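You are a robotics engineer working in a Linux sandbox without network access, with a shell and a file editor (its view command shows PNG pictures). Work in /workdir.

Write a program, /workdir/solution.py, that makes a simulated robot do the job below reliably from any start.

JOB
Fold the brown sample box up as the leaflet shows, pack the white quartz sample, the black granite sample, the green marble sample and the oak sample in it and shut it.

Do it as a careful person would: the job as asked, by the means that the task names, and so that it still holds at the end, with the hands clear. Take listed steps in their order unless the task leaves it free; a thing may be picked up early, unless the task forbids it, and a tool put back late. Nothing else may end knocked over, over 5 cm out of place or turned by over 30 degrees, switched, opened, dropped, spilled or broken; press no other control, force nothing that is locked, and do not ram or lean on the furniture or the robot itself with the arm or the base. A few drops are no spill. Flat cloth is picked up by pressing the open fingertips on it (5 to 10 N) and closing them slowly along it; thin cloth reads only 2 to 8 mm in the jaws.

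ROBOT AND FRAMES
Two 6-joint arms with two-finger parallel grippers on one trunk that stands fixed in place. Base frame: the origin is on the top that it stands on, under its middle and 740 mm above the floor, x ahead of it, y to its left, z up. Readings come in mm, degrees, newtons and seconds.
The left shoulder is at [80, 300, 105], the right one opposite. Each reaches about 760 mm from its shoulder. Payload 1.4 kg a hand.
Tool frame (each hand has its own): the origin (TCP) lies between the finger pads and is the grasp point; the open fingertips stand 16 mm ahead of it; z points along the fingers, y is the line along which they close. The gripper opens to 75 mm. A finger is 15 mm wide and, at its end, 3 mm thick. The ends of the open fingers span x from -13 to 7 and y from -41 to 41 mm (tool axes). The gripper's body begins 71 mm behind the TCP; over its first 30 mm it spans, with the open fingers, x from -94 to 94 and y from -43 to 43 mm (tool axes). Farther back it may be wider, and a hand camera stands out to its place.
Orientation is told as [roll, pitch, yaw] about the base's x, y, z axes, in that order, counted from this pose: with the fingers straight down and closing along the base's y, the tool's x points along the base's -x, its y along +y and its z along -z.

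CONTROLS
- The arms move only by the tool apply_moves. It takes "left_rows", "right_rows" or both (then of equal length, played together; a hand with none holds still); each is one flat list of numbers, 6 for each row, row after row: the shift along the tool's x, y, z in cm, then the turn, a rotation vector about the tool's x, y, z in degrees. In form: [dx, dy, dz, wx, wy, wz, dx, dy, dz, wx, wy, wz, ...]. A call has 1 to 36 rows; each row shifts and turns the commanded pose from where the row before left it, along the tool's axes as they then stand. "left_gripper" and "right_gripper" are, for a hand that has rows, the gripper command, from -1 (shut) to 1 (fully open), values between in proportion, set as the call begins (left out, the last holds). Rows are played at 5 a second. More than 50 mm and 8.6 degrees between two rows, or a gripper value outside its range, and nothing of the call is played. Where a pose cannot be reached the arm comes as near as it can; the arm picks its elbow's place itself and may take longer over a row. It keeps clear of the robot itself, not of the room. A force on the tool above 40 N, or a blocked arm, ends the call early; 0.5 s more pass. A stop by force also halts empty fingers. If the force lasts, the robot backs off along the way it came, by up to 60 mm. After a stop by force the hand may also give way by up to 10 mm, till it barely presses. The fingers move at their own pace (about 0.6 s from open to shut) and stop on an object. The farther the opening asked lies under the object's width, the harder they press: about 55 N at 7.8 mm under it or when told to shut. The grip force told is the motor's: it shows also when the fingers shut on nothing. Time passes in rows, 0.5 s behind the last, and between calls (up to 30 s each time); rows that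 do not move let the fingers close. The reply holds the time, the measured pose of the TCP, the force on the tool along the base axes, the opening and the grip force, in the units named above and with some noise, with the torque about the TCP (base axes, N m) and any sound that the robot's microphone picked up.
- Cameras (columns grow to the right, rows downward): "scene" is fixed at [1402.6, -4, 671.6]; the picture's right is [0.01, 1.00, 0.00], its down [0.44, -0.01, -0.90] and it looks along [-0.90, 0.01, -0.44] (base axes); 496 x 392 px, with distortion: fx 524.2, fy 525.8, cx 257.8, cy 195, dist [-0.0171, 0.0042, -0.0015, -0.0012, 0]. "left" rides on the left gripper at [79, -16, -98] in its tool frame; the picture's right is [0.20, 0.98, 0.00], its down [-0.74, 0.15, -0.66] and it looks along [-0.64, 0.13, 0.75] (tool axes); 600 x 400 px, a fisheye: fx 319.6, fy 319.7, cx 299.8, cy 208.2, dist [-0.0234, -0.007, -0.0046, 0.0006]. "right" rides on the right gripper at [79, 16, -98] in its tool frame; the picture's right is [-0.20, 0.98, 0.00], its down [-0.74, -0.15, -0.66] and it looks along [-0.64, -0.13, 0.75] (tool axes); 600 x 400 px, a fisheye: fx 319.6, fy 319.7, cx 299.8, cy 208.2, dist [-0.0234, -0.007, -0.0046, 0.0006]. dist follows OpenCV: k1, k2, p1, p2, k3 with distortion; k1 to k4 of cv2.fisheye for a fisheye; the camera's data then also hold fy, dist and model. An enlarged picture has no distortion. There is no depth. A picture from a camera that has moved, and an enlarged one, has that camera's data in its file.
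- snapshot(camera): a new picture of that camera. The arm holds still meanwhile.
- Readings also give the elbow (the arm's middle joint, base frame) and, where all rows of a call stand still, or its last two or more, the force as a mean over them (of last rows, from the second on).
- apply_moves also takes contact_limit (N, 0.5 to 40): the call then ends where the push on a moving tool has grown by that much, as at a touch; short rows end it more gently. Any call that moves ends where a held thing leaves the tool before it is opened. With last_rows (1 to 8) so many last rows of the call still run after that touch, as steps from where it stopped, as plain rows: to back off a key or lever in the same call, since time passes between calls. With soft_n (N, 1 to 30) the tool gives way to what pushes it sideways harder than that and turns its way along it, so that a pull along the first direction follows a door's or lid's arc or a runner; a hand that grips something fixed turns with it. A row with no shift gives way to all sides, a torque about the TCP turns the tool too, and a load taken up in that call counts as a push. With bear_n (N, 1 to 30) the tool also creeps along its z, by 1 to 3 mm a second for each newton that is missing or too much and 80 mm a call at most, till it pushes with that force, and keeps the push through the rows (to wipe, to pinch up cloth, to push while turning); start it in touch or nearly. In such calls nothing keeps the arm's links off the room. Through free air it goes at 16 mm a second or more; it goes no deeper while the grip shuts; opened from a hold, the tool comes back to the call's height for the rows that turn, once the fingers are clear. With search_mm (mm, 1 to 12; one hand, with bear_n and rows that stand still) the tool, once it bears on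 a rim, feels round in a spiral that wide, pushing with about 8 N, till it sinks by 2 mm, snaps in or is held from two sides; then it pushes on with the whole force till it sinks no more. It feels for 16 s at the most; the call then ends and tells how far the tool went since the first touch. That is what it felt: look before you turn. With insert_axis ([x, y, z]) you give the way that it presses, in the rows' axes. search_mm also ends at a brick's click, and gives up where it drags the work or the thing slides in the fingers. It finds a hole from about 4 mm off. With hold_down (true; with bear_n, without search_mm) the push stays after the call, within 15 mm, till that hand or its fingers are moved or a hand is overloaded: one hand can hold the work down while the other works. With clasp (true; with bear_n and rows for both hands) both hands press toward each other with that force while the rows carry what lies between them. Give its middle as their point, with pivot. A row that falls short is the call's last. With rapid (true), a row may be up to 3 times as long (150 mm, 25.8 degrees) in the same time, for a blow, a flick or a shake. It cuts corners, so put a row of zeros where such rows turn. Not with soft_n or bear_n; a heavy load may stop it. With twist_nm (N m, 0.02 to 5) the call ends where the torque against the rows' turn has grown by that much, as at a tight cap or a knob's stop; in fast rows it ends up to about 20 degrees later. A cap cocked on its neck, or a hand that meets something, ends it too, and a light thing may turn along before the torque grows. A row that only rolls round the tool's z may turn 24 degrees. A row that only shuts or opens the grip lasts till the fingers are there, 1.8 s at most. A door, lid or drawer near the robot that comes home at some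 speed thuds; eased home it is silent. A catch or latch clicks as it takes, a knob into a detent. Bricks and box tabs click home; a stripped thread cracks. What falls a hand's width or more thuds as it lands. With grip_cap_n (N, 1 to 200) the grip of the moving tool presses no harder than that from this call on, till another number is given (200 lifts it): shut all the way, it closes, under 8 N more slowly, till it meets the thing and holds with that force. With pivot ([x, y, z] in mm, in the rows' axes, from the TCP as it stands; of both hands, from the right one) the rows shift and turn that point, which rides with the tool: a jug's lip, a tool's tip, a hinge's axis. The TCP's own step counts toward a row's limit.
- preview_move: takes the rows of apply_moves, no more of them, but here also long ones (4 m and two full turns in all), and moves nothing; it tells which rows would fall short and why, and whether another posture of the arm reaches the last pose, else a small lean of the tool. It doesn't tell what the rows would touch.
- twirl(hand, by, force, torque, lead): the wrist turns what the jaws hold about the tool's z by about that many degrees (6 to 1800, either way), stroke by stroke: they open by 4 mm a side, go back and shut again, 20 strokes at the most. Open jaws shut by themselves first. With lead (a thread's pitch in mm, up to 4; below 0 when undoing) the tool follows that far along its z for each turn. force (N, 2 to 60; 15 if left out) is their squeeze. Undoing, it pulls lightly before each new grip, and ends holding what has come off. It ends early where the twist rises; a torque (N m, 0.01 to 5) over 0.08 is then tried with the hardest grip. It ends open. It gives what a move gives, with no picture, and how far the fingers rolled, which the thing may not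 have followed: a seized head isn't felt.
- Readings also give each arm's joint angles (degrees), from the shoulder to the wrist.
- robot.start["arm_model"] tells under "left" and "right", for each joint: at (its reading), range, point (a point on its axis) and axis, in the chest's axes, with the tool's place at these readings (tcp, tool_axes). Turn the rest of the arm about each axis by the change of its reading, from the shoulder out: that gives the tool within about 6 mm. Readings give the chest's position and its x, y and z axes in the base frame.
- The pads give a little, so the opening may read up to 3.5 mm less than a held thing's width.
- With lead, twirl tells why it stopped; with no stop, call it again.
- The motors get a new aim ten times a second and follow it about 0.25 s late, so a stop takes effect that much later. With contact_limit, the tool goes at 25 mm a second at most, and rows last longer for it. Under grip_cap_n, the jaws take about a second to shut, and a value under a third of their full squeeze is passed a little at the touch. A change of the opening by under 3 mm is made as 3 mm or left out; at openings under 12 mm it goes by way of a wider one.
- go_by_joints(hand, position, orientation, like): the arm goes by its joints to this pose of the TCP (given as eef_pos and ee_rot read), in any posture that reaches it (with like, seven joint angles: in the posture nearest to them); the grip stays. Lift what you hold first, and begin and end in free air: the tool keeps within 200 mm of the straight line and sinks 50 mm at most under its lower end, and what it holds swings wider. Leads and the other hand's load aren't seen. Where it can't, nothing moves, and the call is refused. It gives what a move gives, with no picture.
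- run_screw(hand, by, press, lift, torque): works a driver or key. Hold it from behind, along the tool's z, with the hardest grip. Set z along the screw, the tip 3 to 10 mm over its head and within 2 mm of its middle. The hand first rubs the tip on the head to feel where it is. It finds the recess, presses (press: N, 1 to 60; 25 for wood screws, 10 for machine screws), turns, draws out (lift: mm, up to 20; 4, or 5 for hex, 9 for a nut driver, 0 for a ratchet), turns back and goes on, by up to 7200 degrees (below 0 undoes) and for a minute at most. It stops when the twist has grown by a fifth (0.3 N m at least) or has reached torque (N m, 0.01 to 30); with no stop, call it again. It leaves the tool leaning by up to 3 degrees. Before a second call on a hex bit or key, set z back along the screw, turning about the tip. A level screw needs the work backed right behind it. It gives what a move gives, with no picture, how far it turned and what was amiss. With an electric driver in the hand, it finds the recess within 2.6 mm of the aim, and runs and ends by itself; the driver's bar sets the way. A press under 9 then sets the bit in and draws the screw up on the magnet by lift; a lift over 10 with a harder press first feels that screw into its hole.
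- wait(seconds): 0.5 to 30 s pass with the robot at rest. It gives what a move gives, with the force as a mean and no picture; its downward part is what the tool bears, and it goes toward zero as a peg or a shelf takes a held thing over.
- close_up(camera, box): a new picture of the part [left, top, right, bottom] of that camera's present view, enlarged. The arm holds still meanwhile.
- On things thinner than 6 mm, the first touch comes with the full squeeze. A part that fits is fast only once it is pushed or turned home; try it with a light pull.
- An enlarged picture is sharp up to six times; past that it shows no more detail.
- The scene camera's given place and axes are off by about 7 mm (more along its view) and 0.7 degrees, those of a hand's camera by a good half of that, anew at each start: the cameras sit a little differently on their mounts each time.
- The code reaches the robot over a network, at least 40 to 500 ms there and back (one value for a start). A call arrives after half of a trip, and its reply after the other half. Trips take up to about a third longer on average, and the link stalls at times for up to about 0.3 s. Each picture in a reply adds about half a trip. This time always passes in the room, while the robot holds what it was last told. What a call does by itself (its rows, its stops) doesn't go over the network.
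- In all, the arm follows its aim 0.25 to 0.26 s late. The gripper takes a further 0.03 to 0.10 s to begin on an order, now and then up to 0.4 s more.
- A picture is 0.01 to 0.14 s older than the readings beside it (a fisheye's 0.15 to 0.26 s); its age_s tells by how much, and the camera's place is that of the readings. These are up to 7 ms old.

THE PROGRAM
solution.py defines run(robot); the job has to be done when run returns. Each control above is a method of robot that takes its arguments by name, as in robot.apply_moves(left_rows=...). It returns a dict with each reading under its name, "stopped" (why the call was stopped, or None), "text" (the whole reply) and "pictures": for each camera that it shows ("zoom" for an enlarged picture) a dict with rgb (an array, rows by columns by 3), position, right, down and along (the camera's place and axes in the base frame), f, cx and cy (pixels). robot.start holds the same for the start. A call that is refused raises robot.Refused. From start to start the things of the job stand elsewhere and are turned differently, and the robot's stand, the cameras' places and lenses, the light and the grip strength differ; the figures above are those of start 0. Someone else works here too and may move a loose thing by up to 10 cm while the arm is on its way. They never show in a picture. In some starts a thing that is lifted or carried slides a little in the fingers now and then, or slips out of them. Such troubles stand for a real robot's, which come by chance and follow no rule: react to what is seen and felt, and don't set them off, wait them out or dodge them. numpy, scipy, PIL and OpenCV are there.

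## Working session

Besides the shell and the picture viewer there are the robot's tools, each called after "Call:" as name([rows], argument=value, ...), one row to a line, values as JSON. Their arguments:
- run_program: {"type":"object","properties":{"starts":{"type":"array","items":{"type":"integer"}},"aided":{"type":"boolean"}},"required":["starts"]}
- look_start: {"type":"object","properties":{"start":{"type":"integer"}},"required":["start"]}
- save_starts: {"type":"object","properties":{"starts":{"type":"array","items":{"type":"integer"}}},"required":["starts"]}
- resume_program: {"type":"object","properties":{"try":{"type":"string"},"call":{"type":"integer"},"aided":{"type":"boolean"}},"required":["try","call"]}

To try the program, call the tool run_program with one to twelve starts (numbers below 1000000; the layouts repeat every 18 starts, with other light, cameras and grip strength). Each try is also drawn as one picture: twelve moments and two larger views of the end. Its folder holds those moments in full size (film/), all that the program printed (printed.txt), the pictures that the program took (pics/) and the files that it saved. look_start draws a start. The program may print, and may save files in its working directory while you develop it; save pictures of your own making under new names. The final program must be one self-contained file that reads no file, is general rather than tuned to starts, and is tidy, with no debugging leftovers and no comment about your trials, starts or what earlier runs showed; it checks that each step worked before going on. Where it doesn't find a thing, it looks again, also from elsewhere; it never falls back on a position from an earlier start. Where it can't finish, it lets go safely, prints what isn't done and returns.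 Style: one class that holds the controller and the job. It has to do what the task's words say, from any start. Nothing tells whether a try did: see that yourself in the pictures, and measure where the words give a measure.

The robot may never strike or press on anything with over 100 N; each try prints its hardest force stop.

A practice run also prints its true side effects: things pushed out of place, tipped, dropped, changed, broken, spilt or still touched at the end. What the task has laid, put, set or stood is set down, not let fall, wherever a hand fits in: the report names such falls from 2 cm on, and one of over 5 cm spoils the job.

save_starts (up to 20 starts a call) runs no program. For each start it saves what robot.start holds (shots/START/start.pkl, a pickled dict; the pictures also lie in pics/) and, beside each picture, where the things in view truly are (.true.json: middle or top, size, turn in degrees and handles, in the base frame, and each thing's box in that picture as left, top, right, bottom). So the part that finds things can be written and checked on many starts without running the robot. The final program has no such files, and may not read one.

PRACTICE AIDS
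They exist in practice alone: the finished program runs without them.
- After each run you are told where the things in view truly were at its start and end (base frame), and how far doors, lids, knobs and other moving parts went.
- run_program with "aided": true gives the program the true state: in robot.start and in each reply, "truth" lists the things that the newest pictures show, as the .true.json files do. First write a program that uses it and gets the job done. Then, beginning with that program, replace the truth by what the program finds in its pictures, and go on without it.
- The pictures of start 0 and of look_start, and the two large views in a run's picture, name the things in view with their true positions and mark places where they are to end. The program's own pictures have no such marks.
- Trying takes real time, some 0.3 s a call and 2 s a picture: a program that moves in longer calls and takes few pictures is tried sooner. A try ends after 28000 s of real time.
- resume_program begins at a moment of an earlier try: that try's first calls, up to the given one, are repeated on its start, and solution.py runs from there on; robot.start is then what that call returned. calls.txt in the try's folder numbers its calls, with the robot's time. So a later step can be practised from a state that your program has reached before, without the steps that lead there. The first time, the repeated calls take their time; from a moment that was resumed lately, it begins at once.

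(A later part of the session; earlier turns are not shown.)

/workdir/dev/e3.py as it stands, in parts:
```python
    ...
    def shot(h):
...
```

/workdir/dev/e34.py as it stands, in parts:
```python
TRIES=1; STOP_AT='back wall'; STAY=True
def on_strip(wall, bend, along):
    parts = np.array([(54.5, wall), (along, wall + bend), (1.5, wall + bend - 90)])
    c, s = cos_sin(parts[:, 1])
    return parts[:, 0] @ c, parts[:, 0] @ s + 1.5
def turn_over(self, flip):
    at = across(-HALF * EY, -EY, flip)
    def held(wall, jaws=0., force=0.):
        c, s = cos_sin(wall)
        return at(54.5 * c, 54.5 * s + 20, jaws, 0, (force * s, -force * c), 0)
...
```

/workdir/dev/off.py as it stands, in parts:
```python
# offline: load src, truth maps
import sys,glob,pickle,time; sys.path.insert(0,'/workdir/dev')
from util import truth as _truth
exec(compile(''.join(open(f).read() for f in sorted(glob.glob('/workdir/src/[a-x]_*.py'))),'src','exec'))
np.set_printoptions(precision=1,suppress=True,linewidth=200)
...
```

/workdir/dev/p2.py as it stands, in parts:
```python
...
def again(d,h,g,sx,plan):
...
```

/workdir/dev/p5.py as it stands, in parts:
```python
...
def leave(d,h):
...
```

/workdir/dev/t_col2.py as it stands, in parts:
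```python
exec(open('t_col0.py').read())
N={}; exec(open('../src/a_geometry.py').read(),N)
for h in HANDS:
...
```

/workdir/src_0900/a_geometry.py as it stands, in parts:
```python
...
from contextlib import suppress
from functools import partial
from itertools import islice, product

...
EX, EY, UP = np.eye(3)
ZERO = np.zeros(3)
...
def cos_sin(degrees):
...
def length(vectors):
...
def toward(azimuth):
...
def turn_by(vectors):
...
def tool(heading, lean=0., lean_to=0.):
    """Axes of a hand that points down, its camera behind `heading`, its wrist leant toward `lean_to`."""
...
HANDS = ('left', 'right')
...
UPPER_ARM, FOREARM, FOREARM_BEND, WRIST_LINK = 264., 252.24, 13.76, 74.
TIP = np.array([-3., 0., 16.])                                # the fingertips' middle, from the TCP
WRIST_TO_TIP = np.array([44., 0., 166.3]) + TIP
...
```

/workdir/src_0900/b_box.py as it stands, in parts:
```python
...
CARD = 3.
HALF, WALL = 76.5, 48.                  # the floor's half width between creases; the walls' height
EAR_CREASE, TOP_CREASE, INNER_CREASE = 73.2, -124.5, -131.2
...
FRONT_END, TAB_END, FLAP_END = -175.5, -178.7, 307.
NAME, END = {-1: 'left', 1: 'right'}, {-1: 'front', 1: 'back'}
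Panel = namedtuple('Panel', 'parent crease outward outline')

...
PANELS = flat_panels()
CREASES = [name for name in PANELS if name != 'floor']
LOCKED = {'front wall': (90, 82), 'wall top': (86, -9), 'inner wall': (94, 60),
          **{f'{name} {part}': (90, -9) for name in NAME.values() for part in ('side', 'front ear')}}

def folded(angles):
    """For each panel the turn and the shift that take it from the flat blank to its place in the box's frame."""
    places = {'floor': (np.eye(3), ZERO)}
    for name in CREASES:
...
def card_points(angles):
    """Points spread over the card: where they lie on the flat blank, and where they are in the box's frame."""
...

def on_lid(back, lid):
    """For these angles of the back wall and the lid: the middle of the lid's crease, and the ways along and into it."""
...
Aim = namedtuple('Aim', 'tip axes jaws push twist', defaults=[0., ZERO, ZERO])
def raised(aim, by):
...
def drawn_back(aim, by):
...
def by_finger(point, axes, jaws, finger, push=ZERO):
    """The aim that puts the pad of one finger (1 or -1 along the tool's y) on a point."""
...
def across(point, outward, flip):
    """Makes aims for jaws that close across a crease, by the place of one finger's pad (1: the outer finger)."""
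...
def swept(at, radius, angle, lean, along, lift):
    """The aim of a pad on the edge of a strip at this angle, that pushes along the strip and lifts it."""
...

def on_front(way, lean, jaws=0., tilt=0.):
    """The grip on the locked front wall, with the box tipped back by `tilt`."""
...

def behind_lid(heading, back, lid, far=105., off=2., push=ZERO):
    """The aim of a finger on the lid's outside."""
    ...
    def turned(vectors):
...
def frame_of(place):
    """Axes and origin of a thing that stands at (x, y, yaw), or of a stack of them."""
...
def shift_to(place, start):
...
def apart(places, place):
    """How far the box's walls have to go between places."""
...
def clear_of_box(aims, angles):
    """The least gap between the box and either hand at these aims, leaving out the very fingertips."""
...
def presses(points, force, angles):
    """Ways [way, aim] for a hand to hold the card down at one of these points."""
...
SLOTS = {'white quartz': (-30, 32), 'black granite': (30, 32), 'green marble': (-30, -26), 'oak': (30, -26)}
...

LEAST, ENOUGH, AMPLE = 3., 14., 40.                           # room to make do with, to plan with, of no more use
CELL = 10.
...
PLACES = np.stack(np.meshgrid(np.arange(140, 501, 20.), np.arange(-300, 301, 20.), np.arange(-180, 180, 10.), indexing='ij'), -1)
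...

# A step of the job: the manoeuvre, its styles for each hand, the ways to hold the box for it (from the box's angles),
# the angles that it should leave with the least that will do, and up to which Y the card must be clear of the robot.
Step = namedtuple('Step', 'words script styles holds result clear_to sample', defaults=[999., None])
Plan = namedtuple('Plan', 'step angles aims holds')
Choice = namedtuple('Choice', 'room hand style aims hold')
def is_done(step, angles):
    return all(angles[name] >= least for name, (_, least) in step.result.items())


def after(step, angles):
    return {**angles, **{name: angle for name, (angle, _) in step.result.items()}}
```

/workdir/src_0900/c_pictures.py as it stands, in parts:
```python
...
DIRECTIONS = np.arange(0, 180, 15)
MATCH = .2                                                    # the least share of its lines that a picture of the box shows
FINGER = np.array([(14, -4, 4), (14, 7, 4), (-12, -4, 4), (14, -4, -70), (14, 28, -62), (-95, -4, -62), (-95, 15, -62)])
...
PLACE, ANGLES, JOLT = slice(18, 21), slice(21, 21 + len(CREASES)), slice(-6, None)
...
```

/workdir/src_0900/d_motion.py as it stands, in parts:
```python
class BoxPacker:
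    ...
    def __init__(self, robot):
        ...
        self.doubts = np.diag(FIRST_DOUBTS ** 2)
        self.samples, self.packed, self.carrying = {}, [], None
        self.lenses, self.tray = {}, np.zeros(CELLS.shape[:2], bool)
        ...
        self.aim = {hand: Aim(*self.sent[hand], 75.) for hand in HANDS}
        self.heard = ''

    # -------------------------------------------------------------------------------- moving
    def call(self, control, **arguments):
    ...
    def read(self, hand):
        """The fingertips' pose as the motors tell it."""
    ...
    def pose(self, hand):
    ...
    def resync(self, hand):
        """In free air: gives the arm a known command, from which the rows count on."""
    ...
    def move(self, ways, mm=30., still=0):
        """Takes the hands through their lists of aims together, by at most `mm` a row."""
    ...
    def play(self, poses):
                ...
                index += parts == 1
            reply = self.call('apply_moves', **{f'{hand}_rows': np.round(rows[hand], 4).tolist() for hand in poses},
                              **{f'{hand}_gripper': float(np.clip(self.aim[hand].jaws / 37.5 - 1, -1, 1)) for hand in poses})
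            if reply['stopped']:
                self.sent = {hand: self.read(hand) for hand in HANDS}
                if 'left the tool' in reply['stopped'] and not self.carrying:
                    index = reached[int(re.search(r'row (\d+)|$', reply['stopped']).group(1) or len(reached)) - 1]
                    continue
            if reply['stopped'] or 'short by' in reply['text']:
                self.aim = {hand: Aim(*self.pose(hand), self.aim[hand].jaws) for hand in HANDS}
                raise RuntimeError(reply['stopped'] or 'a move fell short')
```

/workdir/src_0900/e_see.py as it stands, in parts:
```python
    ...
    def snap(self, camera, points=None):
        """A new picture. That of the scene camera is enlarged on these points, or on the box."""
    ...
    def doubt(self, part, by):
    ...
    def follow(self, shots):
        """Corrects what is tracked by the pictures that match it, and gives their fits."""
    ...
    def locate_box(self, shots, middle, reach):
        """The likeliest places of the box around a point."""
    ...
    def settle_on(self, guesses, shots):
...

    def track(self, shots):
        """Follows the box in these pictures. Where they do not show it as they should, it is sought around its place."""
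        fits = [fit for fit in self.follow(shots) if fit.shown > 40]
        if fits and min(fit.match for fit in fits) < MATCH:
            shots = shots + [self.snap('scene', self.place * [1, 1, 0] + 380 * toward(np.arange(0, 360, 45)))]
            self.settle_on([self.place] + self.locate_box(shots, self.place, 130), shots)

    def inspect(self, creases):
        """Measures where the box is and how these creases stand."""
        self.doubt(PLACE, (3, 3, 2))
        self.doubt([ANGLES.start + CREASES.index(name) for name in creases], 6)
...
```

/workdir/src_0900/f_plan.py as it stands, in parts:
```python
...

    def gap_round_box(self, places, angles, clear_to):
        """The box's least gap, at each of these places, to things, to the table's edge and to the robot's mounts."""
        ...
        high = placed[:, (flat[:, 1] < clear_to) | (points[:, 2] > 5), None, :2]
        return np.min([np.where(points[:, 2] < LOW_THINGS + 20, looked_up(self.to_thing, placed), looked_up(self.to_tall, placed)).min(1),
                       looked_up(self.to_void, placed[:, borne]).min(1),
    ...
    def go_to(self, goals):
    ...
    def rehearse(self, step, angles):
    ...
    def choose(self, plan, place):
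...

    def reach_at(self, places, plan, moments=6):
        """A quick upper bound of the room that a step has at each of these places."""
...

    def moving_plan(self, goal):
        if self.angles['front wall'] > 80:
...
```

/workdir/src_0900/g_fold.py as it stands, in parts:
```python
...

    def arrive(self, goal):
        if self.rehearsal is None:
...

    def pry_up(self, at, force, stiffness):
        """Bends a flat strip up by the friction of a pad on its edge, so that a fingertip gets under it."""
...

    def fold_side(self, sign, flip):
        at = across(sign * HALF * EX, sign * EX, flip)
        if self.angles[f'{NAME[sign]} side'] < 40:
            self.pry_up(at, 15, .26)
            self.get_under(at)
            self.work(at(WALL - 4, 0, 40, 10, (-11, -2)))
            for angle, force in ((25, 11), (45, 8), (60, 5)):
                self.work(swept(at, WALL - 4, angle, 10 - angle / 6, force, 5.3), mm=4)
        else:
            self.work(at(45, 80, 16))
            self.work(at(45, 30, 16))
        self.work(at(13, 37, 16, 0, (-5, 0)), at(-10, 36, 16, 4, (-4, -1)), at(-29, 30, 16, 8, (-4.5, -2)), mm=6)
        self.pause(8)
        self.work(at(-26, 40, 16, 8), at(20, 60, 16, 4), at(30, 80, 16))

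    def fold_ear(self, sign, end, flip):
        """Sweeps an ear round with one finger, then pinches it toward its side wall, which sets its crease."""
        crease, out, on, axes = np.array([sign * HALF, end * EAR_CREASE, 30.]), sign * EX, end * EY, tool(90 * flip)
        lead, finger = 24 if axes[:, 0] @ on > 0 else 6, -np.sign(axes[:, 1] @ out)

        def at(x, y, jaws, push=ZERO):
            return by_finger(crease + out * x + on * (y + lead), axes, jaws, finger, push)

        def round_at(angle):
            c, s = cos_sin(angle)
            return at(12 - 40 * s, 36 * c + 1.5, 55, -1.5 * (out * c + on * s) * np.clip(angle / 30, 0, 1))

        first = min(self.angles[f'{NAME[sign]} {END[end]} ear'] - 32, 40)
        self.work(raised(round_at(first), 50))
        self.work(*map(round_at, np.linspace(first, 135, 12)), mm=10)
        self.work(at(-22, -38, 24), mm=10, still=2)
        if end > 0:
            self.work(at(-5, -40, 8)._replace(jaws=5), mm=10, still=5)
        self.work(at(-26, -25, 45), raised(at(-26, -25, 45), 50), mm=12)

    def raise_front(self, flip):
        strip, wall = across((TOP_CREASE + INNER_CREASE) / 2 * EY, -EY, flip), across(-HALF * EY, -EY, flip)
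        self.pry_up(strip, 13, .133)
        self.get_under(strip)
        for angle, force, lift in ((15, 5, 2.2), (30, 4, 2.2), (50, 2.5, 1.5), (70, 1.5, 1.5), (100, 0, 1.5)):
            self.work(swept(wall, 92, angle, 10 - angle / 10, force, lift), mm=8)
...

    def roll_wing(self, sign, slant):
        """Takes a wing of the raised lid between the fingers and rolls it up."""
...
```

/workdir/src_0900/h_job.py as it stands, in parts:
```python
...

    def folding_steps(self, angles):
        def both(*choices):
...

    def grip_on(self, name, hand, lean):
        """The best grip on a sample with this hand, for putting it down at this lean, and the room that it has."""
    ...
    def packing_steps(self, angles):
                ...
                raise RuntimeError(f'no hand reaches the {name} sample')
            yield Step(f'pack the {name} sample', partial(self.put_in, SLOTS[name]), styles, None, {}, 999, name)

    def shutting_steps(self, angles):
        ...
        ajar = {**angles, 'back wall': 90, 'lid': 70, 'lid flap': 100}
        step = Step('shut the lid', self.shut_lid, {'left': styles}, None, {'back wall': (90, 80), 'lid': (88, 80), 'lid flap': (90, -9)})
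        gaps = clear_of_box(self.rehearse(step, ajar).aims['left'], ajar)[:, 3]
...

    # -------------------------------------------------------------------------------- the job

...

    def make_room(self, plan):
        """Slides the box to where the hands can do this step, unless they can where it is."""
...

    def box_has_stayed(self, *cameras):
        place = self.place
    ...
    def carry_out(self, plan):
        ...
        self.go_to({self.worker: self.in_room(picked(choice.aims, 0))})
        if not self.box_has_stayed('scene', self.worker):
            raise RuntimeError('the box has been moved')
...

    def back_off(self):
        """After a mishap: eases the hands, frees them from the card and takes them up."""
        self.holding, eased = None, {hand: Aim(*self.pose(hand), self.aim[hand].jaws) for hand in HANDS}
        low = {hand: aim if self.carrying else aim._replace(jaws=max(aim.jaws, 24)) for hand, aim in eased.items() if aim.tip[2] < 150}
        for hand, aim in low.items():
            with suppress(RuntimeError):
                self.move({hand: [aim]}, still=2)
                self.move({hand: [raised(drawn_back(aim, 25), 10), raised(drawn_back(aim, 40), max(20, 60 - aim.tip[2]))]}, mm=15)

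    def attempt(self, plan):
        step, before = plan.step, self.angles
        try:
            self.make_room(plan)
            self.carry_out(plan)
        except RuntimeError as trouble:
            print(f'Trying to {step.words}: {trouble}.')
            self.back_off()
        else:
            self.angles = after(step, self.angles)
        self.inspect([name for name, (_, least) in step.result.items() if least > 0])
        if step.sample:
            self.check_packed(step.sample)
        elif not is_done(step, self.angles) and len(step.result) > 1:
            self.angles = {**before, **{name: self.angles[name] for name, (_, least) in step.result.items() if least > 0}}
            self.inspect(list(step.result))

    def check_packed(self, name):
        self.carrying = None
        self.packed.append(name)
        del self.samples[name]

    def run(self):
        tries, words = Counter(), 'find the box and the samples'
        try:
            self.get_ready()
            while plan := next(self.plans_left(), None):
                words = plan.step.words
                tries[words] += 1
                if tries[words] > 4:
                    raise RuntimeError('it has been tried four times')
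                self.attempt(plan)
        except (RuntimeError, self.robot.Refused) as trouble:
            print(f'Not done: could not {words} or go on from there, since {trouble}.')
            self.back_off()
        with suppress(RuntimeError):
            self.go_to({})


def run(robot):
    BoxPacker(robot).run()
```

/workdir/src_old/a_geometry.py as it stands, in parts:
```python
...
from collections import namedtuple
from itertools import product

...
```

```bash
cd /workdir; cat > dev/ed.py <<'EOF'
def sub(path, old, new, count=1):
    path='/workdir/src/'+path+'.py'; t=open(path).read(); assert old in t, (path, old[:70]); open(path,'w').write(t.replace(old,new,count))
def between(path, start, end, new):
    path='/workdir/src/'+path+'.py'; t=open(path).read(); i=t.index(start); j=t.index(end,i) if end else len(t); open(path,'w').write(t[:i]+new+t[j:])
EOF
cat > /tmp/p1.py <<'EOF'
import sys; sys.path.insert(0,'/workdir/dev'); from ed import *
# ---- box
between('b_box',"LOCKED = {","\n\ndef folded",'''POINT_OWNERS = [name for name, panel in PANELS.items() for _ in range(2 * len(panel.outline) + 1)]
LOCKED = {'front wall': 90, 'wall top': 85, 'inner wall': 95,
          **{f'{name} {part}': 89 for name in NAME.values() for part in ('side', 'front ear')}}


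def hangs_on(name, creases):
    return name in creases or name != 'floor' and hangs_on(PANELS[name].parent, creases)
''')
sub('b_box',"def on_lid(back, lid):",'''def on_strip(wall, bend, along):
    """How far out and how high a point on the outside of the inner wall is, from the front wall's crease."""
    parts = np.array([(WALL, wall), (TOP_CREASE - INNER_CREASE, wall + min(bend, 90)), (along, wall + bend), (CARD / 2, wall + bend - 90)])
    c, s = cos_sin(parts[:, 1])
    return parts[:, 0] @ c, parts[:, 0] @ s + CARD / 2


def on_lid(back, lid):''')
between('b_box',"def on_front(","def behind_lid",'''def on_wall(wall, way, lean, jaws=0., tilt=0.):
    """The grip on the wall that lies toward the azimuth `wall`, with the box tipped back by `tilt`."""
    turn, hinge, along = turn_by(-tilt * EX), HALF * EY, wall + 90 * way
    tip = toward(wall) * (HALF + jaws / 4 if wall != FRONT else HALF - CARD) + 15 * toward(along) + 22 * UP
    return Aim(hinge + turn @ (tip - hinge), turn @ tool(along + 180, lean, along), jaws)


''')
sub('b_box',"Panel = namedtuple","FRONT = -90\nPanel = namedtuple")
between('b_box',"# A step of the job","Plan = namedtuple",'''# A step of the job: the manoeuvre, its styles for each hand, the ways to hold the box for it (from the box's angles),
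# and the angles that it should leave, each with the least that will do, or None where that is not measured.
Step = namedtuple('Step', 'words script styles holds result sample', defaults=[None])
''')
sub('b_box',"in step.result.items())\n","in step.result.items() if least is not None)\n")
sub('b_box',"LEAST, ENOUGH, AMPLE = 3., 14., 40.                           # room to make do with, to plan with, of no more use",
            "LEAST, FAIR, ENOUGH, AMPLE = 3., 9., 14., 40.                 # room to make do with, to stay for, to plan with, of no more use")
# ---- motion
sub('d_motion',"self.samples, self.packed, self.carrying = {}, [], None","self.locked, self.samples, self.packed, self.carrying = False, {}, [], None")
sub('d_motion',"        self.heard = ''\n","        self.heard, self.squeeze, self.tries = '', FULL_GRIP, Counter()\n")
sub('d_motion',"reply = self.call('apply_moves', **","reply = self.call('apply_moves', grip_cap_n=self.squeeze,\n                              **")
sub('d_motion',"""            if reply['stopped']:
                self.sent = {hand: self.read(hand) for hand in HANDS}
                if 'left the tool' in reply['stopped'] and not self.carrying:
                    index = reached[int(re.search(r'row (\\d+)|$', reply['stopped']).group(1) or len(reached)) - 1]
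                    continue
            if reply['stopped'] or 'short by' in reply['text']:
                self.aim = {hand: Aim(*self.pose(hand), self.aim[hand].jaws) for hand in HANDS}
                raise RuntimeError(reply['stopped'] or 'a move fell short')
""","""            trouble = reply['stopped'] or 'short by' in reply['text'] and 'a move fell short'
            if trouble:
                self.sent = {hand: self.read(hand) for hand in HANDS}
                if 'left the tool' not in trouble or self.carrying:
                    self.aim = {hand: Aim(*self.pose(hand), self.aim[hand].jaws) for hand in HANDS}
                    raise RuntimeError(trouble)
                index = reached[int(re.search(r'row (\\d+)|$', trouble).group(1) or len(reached)) - 1]
""")
sub('a_geometry',"TIP = np.array","FULL_GRIP = 200.\nTIP = np.array")
# ---- planning
between('f_plan',"    def gap_round_box","        return np.min([np.where(points",'''    def gap_round_box(self, places, angles, creases=()):
        """The box's least gap, at each of these places, to things and to the table's edge; and that to the robot's
        mounts of the card that stands up or hangs on these creases."""
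        flat, points = card_points(angles)
        axes, origin = frame_of(places)
        placed = origin[:, None] + points @ np.swapaxes(axes, 1, 2)
        borne = length(flat[:, :2] - [0, 10]) < 120
        high = placed[:, (points[:, 2] > 5) | [hangs_on(name, creases) for name in POINT_OWNERS], None, :2]
''')
sub('f_plan',"    def reach_at(",'''    def room_for(self, plan, place):
        return min(self.choose(plan, place).room, self.gap_round_box(place[None], plan.angles, plan.step.result)[0])

    def reach_at(''')
between('f_plan',"    def moving_plan",None,'''    def handles(self):
        """The walls by which the box can be taken."""
        return [FRONT] if self.locked else [90 - 90 * sign for sign, name in NAME.items() if self.angles[f'{name} side'] > 55]

    def moving_plan(self, goal):
        if self.handles():
            script, styles = self.carry, list(product(self.handles(), (1, -1), (0, 20, 35, 50) if self.locked else (0, 12, 25)))
        else:
            script, styles = self.drag, list(product((0, 170), range(0, 360, 45), (90, -90)))
        return self.rehearse(Step('move the box', partial(script, goal), dict.fromkeys(HANDS, styles), None, {}), self.angles)

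    def slides_freely(self, goal):
        gaps = self.gap_round_box(self.place + shift_to(goal, self.place) * np.linspace(0, 1, 25)[:, None], self.angles)
        return gaps.min() > min(gaps[0] - 6, 0)

    def places_in_reach(self):
        """Where the box can be slid to, and how many steps of the grid each place is away. Flat card cannot be turned."""
        places = PLACES if self.handles() else PLACES[:, :, :1] * [1, 1, 0] + self.place[2] * UP
        listed = places.reshape(-1, 3)
        free = self.gap_round_box(listed, self.angles).reshape(places.shape[:3]) > 7
        free[free] = self.reach_at(places[free], self.moving_plan(self.place), 1) > 15
        steps = np.where(free, apart(places, self.place) / 20, 999)
        seeds = [index for index in np.argsort(steps, None)[:60] if self.slides_freely(listed[index])]
        steps.flat[np.setdiff1d(np.arange(steps.size), seeds)] = 999
        stride = length(np.indices((3, 3, 3)).T - 1.)
        for _ in range(70):
            steps = np.where(free, ndimage.grey_erosion(np.pad(steps, [(0, 0), (0, 0), (1, 1)], 'wrap'), structure=-stride)[..., 1:-1], 999)
        return places[steps < 999], steps[steps < 999]

    def find_place(self, plans):
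        """A place for the box that serves the first of these steps and as many of those after it as can be, and its merit."""
        (places, steps), bounds, shortlists = self.places_in_reach(), AMPLE, []
        for plan in plans:
            bounds = np.minimum(bounds, self.gap_round_box(places, plan.angles, plan.step.result))
            places, steps, bounds = places[bounds > 0], steps[bounds > 0], bounds[bounds > 0]
            bounds = np.minimum(bounds, self.reach_at(places, plan))
            places, steps, bounds = places[bounds > 0], steps[bounds > 0], bounds[bounds > 0]
            if not len(places):
                break
            shortlists.append((places, bounds, 2 * len(shortlists) - steps / (8 if self.handles() else 1.5)))
        best, found = -99, None
        for count, (places, bounds, merits) in reversed(list(enumerate(shortlists, 1))):
            order, hopes = list(plans[:count]), bounds.clip(max=ENOUGH + 4) + merits
            for _ in range(150 if count > 1 else 400):
                hopes[bounds.clip(max=ENOUGH) + merits < best + .5] = -99
                index = hopes.argmax()
                if hopes[index] <= -99:
                    break
                room, least = min(bounds[index], ENOUGH), max(best - merits[index], LEAST)
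                for turn, plan in enumerate(order):
                    room = min(room, self.choose(plan, places[index]).room)
                    if room <= least:
                        order.insert(0, order.pop(turn))
                        break
                else:
                    best, found = room + merits[index], places[index]
                hopes -= (ENOUGH - room) / 2 * np.exp(-(apart(places, places[index]) / 50) ** 2)
                hopes[index] = -99
        return found, best

    def move_toward(self, goal):
        """A plan that slides the box to a goal, or as far along the way there as one grip allows."""
        (places, steps), way = self.places_in_reach(), [goal if self.handles() else np.r_[goal[:2], self.place[2]]]
        while len(places):
            gaps = apart(places, way[-1])
            before = np.where((gaps > 1) & (gaps < 36), steps + .99 * gaps / 20, 999)
            if before.min() >= steps[gaps < 1].min(initial=998) + .01:
                break
            way.append(places[before.argmin()])
        for least in (ENOUGH, LEAST):
            for stop in way:
                if apart(stop, self.place) > min(30, apart(way[0], self.place) - 1) and self.slides_freely(stop):
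                    plan = self.moving_plan(stop)
                    if self.choose(plan, self.place).room >= least:
                        return plan
        raise RuntimeError('no hand can move the box')
''')
# ---- manoeuvres
between('g_fold',"    def arrive(","    def pry_up",'''    def arrive(self, goal, doubts):
        if self.rehearsal is None:
            self.place = np.array(goal)
            self.doubt(PLACE, doubts)

    def drag(self, goal, y, heading, side):
        """Slides the flat blank with the fingertips pressed on it. They slip a little, so they go farther than it is to."""
        touch, shift = Aim(np.array([0, y, CARD]), tool(heading, 20, heading + side)), (goal - self.place) * [1, 1, 0] @ frame_of(self.place)[0]
        way = shift / (length(shift) + .1)
        end = touch._replace(tip=touch.tip + 1.1 * shift + 6 * way)
        self.work(raised(touch, 75))
        self.work(raised(touch, 20), raised(touch, 6), touch, touch._replace(push=-9 * UP))
        self.work(touch._replace(push=3.5 * way - 9 * UP), end._replace(push=3.5 * way - 9 * UP), mm=8, still=1)
        self.work(end._replace(push=-6 * UP), end, raised(end, 10), raised(end, 75))
        self.arrive(goal, 2 * [5 + length(shift) / 8] + [3])

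    def carry(self, goal, wall, way, lean):
        """Slides the box over the table by one of its walls."""
        opened, aims = on_wall(wall, way, lean, 32), self.riding(on_wall(wall, way, lean), goal)
        self.work(raised(opened, 50))
        self.work(opened, mm=15)
        self.work(aims[0], still=3)
        self.work(*aims[1:], mm=15)
        opened = self.riding(opened, goal)[-1]
        self.work(opened, still=2)
        self.work(raised(opened, 50))
        self.arrive(goal, (6, 6, 3))

''')
between('g_fold',"    def pry_up","    def roll_wing",'''    def fold_side(self, sign, flip):
        """Bends a side up by a pad's friction on its edge till a fingertip gets under it, then far beyond square."""
        at = across(sign * HALF * EX, sign * EX, flip)
        if self.angles[f'{NAME[sign]} side'] < 40:
            self.work(at(WALL + 7, 65, 40, 4.5))
            self.land(at(WALL + 7, 0, 40, 4.5))
            self.work(at(WALL + 7, 0, 40, 4.5, (0, -3)), at(WALL - 2, 0, 40, 4.5, (-7, -4)), at(WALL - 4, 0, 40, 4.5, (-15, -6)))
            for angle, lift in ((17, 4.4), (30, 5.3)):
                self.work(swept(at, WALL - 4, angle, 4.5 - angle / 3, 15, lift), mm=4)
            self.work(at(WALL - 4, 13, 40, 0, (-3, 0)), at(WALL + 7, 13, 40, 4.5), at(WALL + 7, -3, 40, 10), mm=7)
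            self.work(at(WALL + 7, 0, 40, 10, (0, -2)), at(WALL - 2, 0, 40, 10, (-6, -2)))
            self.work(at(WALL - 4, 0, 40, 10, (-11, -2)))
            for angle, force in ((25, 11), (45, 8), (60, 5)):
                self.work(swept(at, WALL - 4, angle, 10 - angle / 6, force, 5.3), mm=4)
        else:
            self.work(at(45, 80, 16))
            self.work(at(45, 30, 16))
        self.work(at(13, 37, 16, 0, (-5, 0)), at(-10, 36, 16, 4, (-4, -1)), at(-29, 30, 16, 8, (-4.5, -2)), mm=6)
        self.pause(8)
        self.work(at(-26, 40, 16, 8), at(20, 60, 16, 4), at(30, 80, 16))

    def nudge_side(self, sign, flip):
        at = across(sign * HALF * EX, sign * EX, flip)
        self.work(at(35, 80, 0))
        self.work(at(35, 36, 0), at(6, 36, 0), at(6, 36, 0, 0, (-1, 0)), at(30, 45, 0), at(30, 80, 0), mm=10)

    def fold_ear(self, sign, end):
        """Sweeps an ear round with one finger, pinches it toward its side wall, and sets that wall upright again.
        The finger leans so as to push low down: a push on the ear's top would tip the wall in and jam the ear."""
        crease, out, on = np.array([sign * HALF, end * EAR_CREASE, 0.]), sign * EX, end * EY

        def at(x, y, high=30., jaws=46., lean=0., push=ZERO):
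            return by_finger(crease + out * x + on * (y + 6) + high * UP, tool(90 * end, lean, 90 - 90 * sign), jaws, sign * end, push)

        def round_at(angle):
            (c, s), inward, upward = cos_sin(angle), np.clip(angle / 45 - 1, 0, 1), np.clip(angle / 90 - .5, 0, 1)
            return at(7 + 5 * inward - (46 - 6 * inward) * s, (45 - 9 * inward) * c + 1.5, 20 + 10 * upward, 46, 18 - 18 * upward,
                      -1.5 * (out * c + on * s) * np.clip(angle / 30, 0, 1))

        first = min(self.angles[f'{NAME[sign]} {END[end]} ear'] - 32, 40)
        self.work(raised(round_at(first), 58))
        self.work(*map(round_at, np.linspace(first, 135, 12)), mm=9)
        self.work(at(-22, -38, jaws=24), mm=10, still=2)
        self.work(at(-5, -40, jaws=8)._replace(jaws=5 if end > 0 else 12), mm=10, still=5)
        self.work(at(-26, -25), at(-26, -25, 62), at(-24, -48, 62), at(-24, -48, 36), at(-44, -48, 36), at(-44, -48, 80), mm=12)

    def crease_top(self, flip):
        """Bends the inner wall up by its edge and back over the front wall, which creases the wall's top."""
        at, edge = across(-HALF * EY, -EY, flip), -HALF - FRONT_END
        self.work(at(edge + 7, 65, 40, 4.5))
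        self.land(at(edge + 7, 0, 40, 4.5))
        self.work(at(edge + 7, 0, 40, 4.5, (0, -3)), at(edge - 2, 0, 40, 4.5, (-7, -4)), at(edge - 3, 0, 40, 4.5, (-11, -5)))
        for far, high, lean, push in ((95, 14, 2, (-10, 0)), (87, 33, 0, (-7, 0)), (72, 49, 0, (-6.5, -1.5)), (55, 52, -3, (-6, -2.5))):
            self.work(at(far, high, 40, lean, push), mm=4)
        for bend, push in ((95, (-4.5, -3)), (110, (-3.5, -3.5)), (125, (-2.5, -4))):
            self.work(at(*on_strip(12, bend, 35), 8, 0, push), mm=6)
        self.pause(6)
        self.work(at(45, 62, 8), at(85, 70, 8), at(90, 90, 8), mm=12)

    def raise_front(self, flip):
        """Takes the front wall up by the inner wall, which stands on it."""
        at = across(-HALF * EY, -EY, flip)
        first, bend = self.angles['front wall'], self.angles['wall top'] + self.angles['inner wall']

        def held(wall, strip, jaws=0., force=0.):
            (c, s), (far, high) = cos_sin(wall), 26 * np.array(cos_sin(strip))
            return at(WALL * c + far, WALL * s + high + CARD / 2, jaws, 0, (-force * s, force * c), 0)

        self.work(raised(held(first, first + bend, 44), 50))
        self.work(held(first, first + bend, 44), mm=15)
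        self.work(held(first, 90), still=3)
        for angle in np.linspace(first, 90, 7)[1:]:
            self.work(held(angle, 90, 0, 4), mm=8)
        self.pause(5)
        self.work(held(70, 90, 0, 2), held(45, 90), mm=10)
        self.work(held(45, 95, 44), still=2)
        self.work(raised(held(45, 95, 44), 45))

    def lock_front(self, flip):
        """Rolls the inner wall over the ears with one finger, pinches it to the front wall and draws its tabs home."""
        at = across(-HALF * EY + 12 * tool(90 * flip - 90)[:, 0], -EY, flip)
        first, bend = self.angles['front wall'], self.angles['wall top'] + self.angles['inner wall']

        def inner(far, high, jaws=52, push=(0, 0)):
            return at(far, high, jaws, 0, push, -1)

        def astride(high, jaws, down=0):
            return at(-3.3 - max(jaws - 12, 0) / 2, high, jaws, 0, (0, -down), 0)

        if first < 80 or bend < 150:
            far, high = on_strip(first, bend, 33)
            self.work(inner(far + 25, 110))
            self.work(inner(far + 25, high), mm=15)
            self.work(inner(far, high), mm=8)
            for wall, more, push in ((38, 58, (-1, 0)), (55, 62, (-1, 0)), (70, 66, (-1, -.5)), (85, 72, (-1, -1.5)),
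                                     (88, 88, (0, -4)), (88, 104, (0, -5)), (88, 118, (.5, -5))):
                if wall > min(first + 5, 86):
                    self.work(inner(*on_strip(wall, max(more, bend + 5), 37), push=push), mm=6)
            self.work(inner(-36, 30, 46, (0, -7)), mm=5)
            self.work(inner(-30, 26, 38, (0, -7)), mm=5)
        else:
            self.work(astride(85, 38))
        for _ in range(4):
            self.work(astride(22, 24, 4), mm=15, still=1)
            self.work(astride(22, 12, 4), still=2)
            self.work(astride(10, 24, 2), still=2)
            if self.height_reached() < 18:
                break
        else:
            raise RuntimeError('the inner wall does not come down')
        self.work(astride(8, 18), still=2)
        self.work(astride(8, 12), still=2)
        self.heard = ''
        for self.squeeze in (16, 8, 12, 8, 12):
            self.work(astride(20, 16), still=1)
            self.work(astride(20, 0), still=6)
            self.work(astride(10, 0, 14), mm=4)
            self.work(astride(6, 16), still=2)
            if 'click' in self.heard:
                break
        self.squeeze, top = FULL_GRIP, Aim(np.array([0, 5.5 - HALF, WALL + 2]), tool(90 * flip - 90))
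        self.work(astride(8, 26), still=1)
        self.work(astride(80, 26), mm=15)
        self.work(raised(top, 30), still=2)
        self.work(raised(top, 8), top, top._replace(push=-17 * UP), mm=8)
        self.work(raised(top, 5), raised(top, 45))
        if self.rehearsal is None:
            if 'click' not in self.heard:
                raise RuntimeError('the tabs have not clicked home')
            self.locked = True

    def raise_back(self, way, lean):
        """Tips the box back by its front wall. That creases the back wall, which then holds the lid up."""
        grip = partial(on_wall, FRONT, way, lean)
        self.work(raised(grip(36), 50))
        self.work(grip(36), mm=15)
        self.work(grip(), still=3)
        self.work(*[raised(grip(tilt=tilt), -3) for tilt in range(10, 91, 10)], mm=12)
        self.pause(8)
        self.work(*[raised(grip(tilt=tilt), -1) for tilt in range(75, -1, -15)], mm=15)
        self.work(grip(36), still=2)
        self.work(raised(grip(36), 50))

''')
# ---- job
between('h_job',"    def folding_steps","    def grip_on",'''    def front_steps(self, angles):
        """Like the other lists of steps, this gives them in groups. Within a group their order is free."""
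        flips, on_floor = either_hand((1, -1)), partial(presses, [(0, 25)], 15)
        beside = {sign: partial(presses, [(-25 * sign, 0)], 15) for sign in NAME}
        yield [Step(f'fold the {name} side up', partial(self.fold_side, sign), flips, beside[sign], {f'{name} side': (78, 69)})
               for sign, name in NAME.items() if max(angles[f'{name} {which} ear'] for which in END.values()) < 25]
        yield [Step(f'fold the {name} {which} ear in', partial(self.fold_ear, sign, end), either_hand(),
                    partial(presses, [(-35 * sign, -20 * end)], 12), {f'{name} {which} ear': (88, 72) if end < 0 else (93, 84)})
               for (sign, name), (end, which) in product(NAME.items(), END.items())]
        if angles['front wall'] < 22:
            yield [Step('crease the wall top', self.crease_top, flips, on_floor, {'wall top': (62, 35)})]
            yield [Step('fold the front wall up', self.raise_front, flips, partial(presses, [(0, 5)], 15),
                        {'front wall': (45, 22), 'wall top': (50, 0), 'left side': (79, 0), 'right side': (79, 0)})]
        yield [Step(words, partial(self.nudge_side, sign), flips, beside[sign], {f'{name} side': (79, 75)}) for sign, name in NAME.items()
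               if self.tries[words := f'set the {name} side upright'] <= self.tries['lock the front wall']]
        yield [Step('lock the front wall', self.lock_front, flips, on_floor, {name: (angle, 999) for name, angle in LOCKED.items()})]

    def lid_steps(self, angles):
        on_floor = partial(presses, [(0, -40), (0, -5)], 12)
        wings = [Step(f'bend the {name} wing', partial(self.roll_wing, sign), either_hand((0, 15, 30)), on_floor,
                      {f'{name} lid wing': (70, 55), 'back wall': (38, 0)}) for sign, name in NAME.items()]
        flap = Step('bend the flap', self.roll_flap, either_hand((1, -1), (0, 20)), on_floor, {'lid flap': (58, 40), 'back wall': (22, -9)})
        if not all(is_done(step, angles) for step in wings + [flap]):
            yield [Step('fold the back wall up', self.raise_back, either_hand((1, -1), (20, 35, 50)), None, {'back wall': (38, 25)})]
        yield wings
        yield [flap]
        yield [Step(f'set the {name} wing', partial(self.press_wing, sign), either_hand((0, 90, 180, 270), (0, 15, 25)),
                    lambda angles, sign=sign: presses([(-40 * sign, 112)], 12, {**angles, 'back wall': 0, 'lid': 0}),
                    {f'{name} lid wing': (98, 88), 'back wall': (15, -9)}) for sign, name in NAME.items()]

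''')
sub('h_job',"yield Step(f'pack the {name} sample', partial(self.put_in, SLOTS[name]), styles, None, {}, 999, name)","yield [Step(f'pack the {name} sample', partial(self.put_in, SLOTS[name]), styles, None, {}, name)]")
between('h_job',"        step = Step('shut the lid'","    # -------------------------------------------------------------------------------- the job",'''        step = Step('shut the lid', self.shut_lid, {'left': styles}, lid_lifts, {'back wall': (90, 80), 'lid': (88, 80), 'lid flap': (90, None)})
        gaps = clear_of_box(self.rehearse(step, ajar).aims['left'], ajar)[:, 3]
        yield [step._replace(styles=dict.fromkeys(HANDS, [style for style, gap in zip(styles, gaps) if gap > 0]))]
        yield [Step('press the lid home', self.press_lid, either_hand((1, -1)), None, {'lid': (90, 88)})]

    def groups_left(self):
        """The groups of steps still to do, each with the angles that those before it will leave."""
        angles = self.angles
        for groups in [self.front_steps] * (not self.locked) + [self.lid_steps, self.packing_steps, self.shutting_steps]:
            for group in groups(angles):
                if group := [step for step in group if step.sample or not is_done(step, angles)]:
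                    yield group, angles
                    angles = reduce(after, group, angles)

    def plans_left(self):
        return [self.rehearse(step, reduce(after, group[:index], angles)) for group, angles in self.groups_left() for index, step in enumerate(group)]

''')
sub('b_box',"def after(step, angles):","def either_hand(*choices):\n    return dict.fromkeys(HANDS, list(product(*choices)))\n\n\ndef after(angles, step):")
sub('a_geometry',"from functools import partial","from functools import partial, reduce")
sub('a_geometry',"from itertools import islice, product","from itertools import product")
between('h_job',"    def make_room","    def box_has_stayed",'''    def make_room(self, group):
        """Slides the box to where the hands can do one of these steps, unless they can where it is. Gives that step's plan."""
        plans, goal = [self.rehearse(step, self.angles) for step in group], None
        for _ in range(8):
            rooms = [self.room_for(plan, self.place) for plan in plans]
            room, plan = max(rooms), plans[np.argmax(rooms)]
            if room >= FAIR and (goal is None or not self.handles()):
                return plan
            if goal is None:
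                chains = [self.plans_left()] if self.handles() else [[plan] for plan in plans]
                goal = max(map(self.find_place, chains), key=lambda found: found[1])[0]
                if room >= LEAST and (goal is None or max(self.room_for(plan, goal) for plan in plans) < room + 3):
                    return plan
                if goal is None:
                    raise RuntimeError('there is no room for it')
            if room >= LEAST and apart(goal, self.place) < 20:
                return plan
            self.carry_out(self.move_toward(goal))
            self.inspect([])
        raise RuntimeError('the box does not get to its place')

''')
sub('h_job',"""        if not self.box_has_stayed('scene', self.worker):""","""        if not self.box_has_stayed(*['scene'] * (not self.holding), self.worker):""")
between('h_job',"    def back_off","    def check_packed",'''    def back_off(self):
        """After a mishap: eases the hands, frees them from the card and takes them up."""
        self.holding, self.squeeze = None, FULL_GRIP
        for hand in sorted(HANDS, key=lambda hand: hand != self.worker):
            aim = Aim(*self.pose(hand), self.aim[hand].jaws if self.carrying else max(self.aim[hand].jaws, 24))
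            with suppress(RuntimeError):
                if aim.tip[2] < 150:
                    self.move({hand: [aim]}, still=2)
                    self.move({hand: [raised(drawn_back(aim, 25), 10), raised(drawn_back(aim, 40), max(20, 65 - aim.tip[2]))]}, mm=15)
            self.resync(hand)

    def attempt(self, group):
        """Does one step of a group and measures what has come of it."""
        step, creases = group[0], []
        try:
            plan = self.make_room(group)
            step = plan.step
            creases = [name for name, (_, least) in step.result.items() if least is not None]
            self.carry_out(plan)
            self.angles = after(self.angles, step)
        except RuntimeError as trouble:
            print(f'Trying to {step.words}: {trouble}.')
            self.back_off()
        self.tries[step.words] += 1
        self.inspect([name for name in creases if not (self.locked and name in LOCKED)])
        if step.sample:
            self.check_packed(step.sample)

''')
between('h_job',"    def run(self):","\n\ndef run(robot)",'''    def run(self):
        words = 'find the box and the samples'
        try:
            self.get_ready()
            while group := next(self.groups_left(), [None])[0]:
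                words = max((step.words for step in group), key=self.tries.__getitem__)
                if self.tries[words] >= MOST_TRIES:
                    raise RuntimeError('it has not worked in several tries')
                self.attempt(group)
        except (RuntimeError, self.robot.Refused) as trouble:
            print(f'Not done: could not {words} or go on from there, since {trouble}.')
            self.back_off()
        with suppress(RuntimeError):
            self.go_to({})
''')
sub('b_box',"Plan = namedtuple","MOST_TRIES = 5\nPlan = namedtuple")
between('e_see',"    def track(","    def inspect",'''    def track(self, shots):
        """Follows the box in these pictures. Where they do not show it as they should, it is sought around its place."""
        known = self.offset, self.place, self.angles, self.doubts.copy()
        if any(fit.shown > 40 and fit.match < GOOD_MATCH[shot.camera] for shot, fit in zip(shots, self.follow(shots))):
            guesses = [known[1], self.place]
            self.offset, self.place, self.angles, self.doubts = known
            wide = self.snap('scene', self.place * [1, 1, 0] + 380 * toward(np.arange(0, 360, 45)))
            self.settle_on(guesses + self.locate_box(shots + [wide], self.place, 130), shots + [wide])

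''')
sub('c_pictures',"MATCH = .2   ","GOOD_MATCH = {'scene': .38, 'left': .24, 'right': .24}\nMATCH = .2   ")
EOF
python3 /tmp/p1.py; grep -n "islice" src/*; sed -n 1,20p src/c_pictures.py; python3 - <<'EOF'
exec(open('/workdir/dev/off.py').read())
for sign in (1,-1):
  for end in (1,-1): ax=tool(90*end); print(sign,end,-np.sign(ax[:,1]@(sign*EX)),sign*end, ax[:,0]@(end*EY))
print(on_wall(FRONT,1,20).tip, on_wall(FRONT,1,20).axes.round(2), tool(180,20,0).round(2))
EOF
```

```text
# ------------------------------------------------------------------------------------ pictures

# A picture with its camera's name and joint angles, the camera's place and axes as seen from the fingertips,
# its edge maps, sharp and softened, and which of its pixels are clear of the robot.
Shot = namedtuple('Shot', 'camera picture joints eye axes edges soft clear')
# Points on straight lines: their ways along them, and whether the line is a dark one or a step in colour.
Lines = namedtuple('Lines', 'points ways dark')
Fit = namedtuple('Fit', 'score match shown state certainty')
DIRECTIONS = np.arange(0, 180, 15)
GOOD_MATCH = {'scene': .38, 'left': .24, 'right': .24}
MATCH = .2                                                    # the least share of its lines that a picture of the box shows
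FINGER = np.array([(14, -4, 4), (14, 7, 4), (-12, -4, 4), (14, -4, -70), (14, 28, -62), (-95, -4, -62), (-95, 15, -62)])

# What is tracked, as one vector: the errors of both arms' joints and of the scene camera, the box's place,
# its creases' angles, and an error of the camera that holds for one picture only.
ERRORS = {'left': slice(0, 6), 'right': slice(6, 12), 'scene': slice(12, 18)}
PLACE, ANGLES, JOLT = slice(18, 21), slice(21, 21 + len(CREASES)), slice(-6, None)
FIRST_DOUBTS = np.r_[[1.5, 1, 1, 1.5, 2, 2.5] * 2, 7, 7, 7, .7, .7, .7, 15, 15, 4, [.3] * len(CREASES), .7, .7, .7, .3, .3, .3]

1 1 1.0 1 -1.0
1 -1 -1.0 -1 -1.0
-1 1 -1.0 -1 -1.0
-1 -1 1.0 1 -1.0
[ 15.  -73.5  22. ] [[ 0.9 -0.  -0.3]
 [-0.  -1.   0. ]
 [-0.3  0.  -0.9]] [[ 0.9 -0.  -0.3]
 [-0.  -1.   0. ]
 [-0.3  0.  -0.9]]
```

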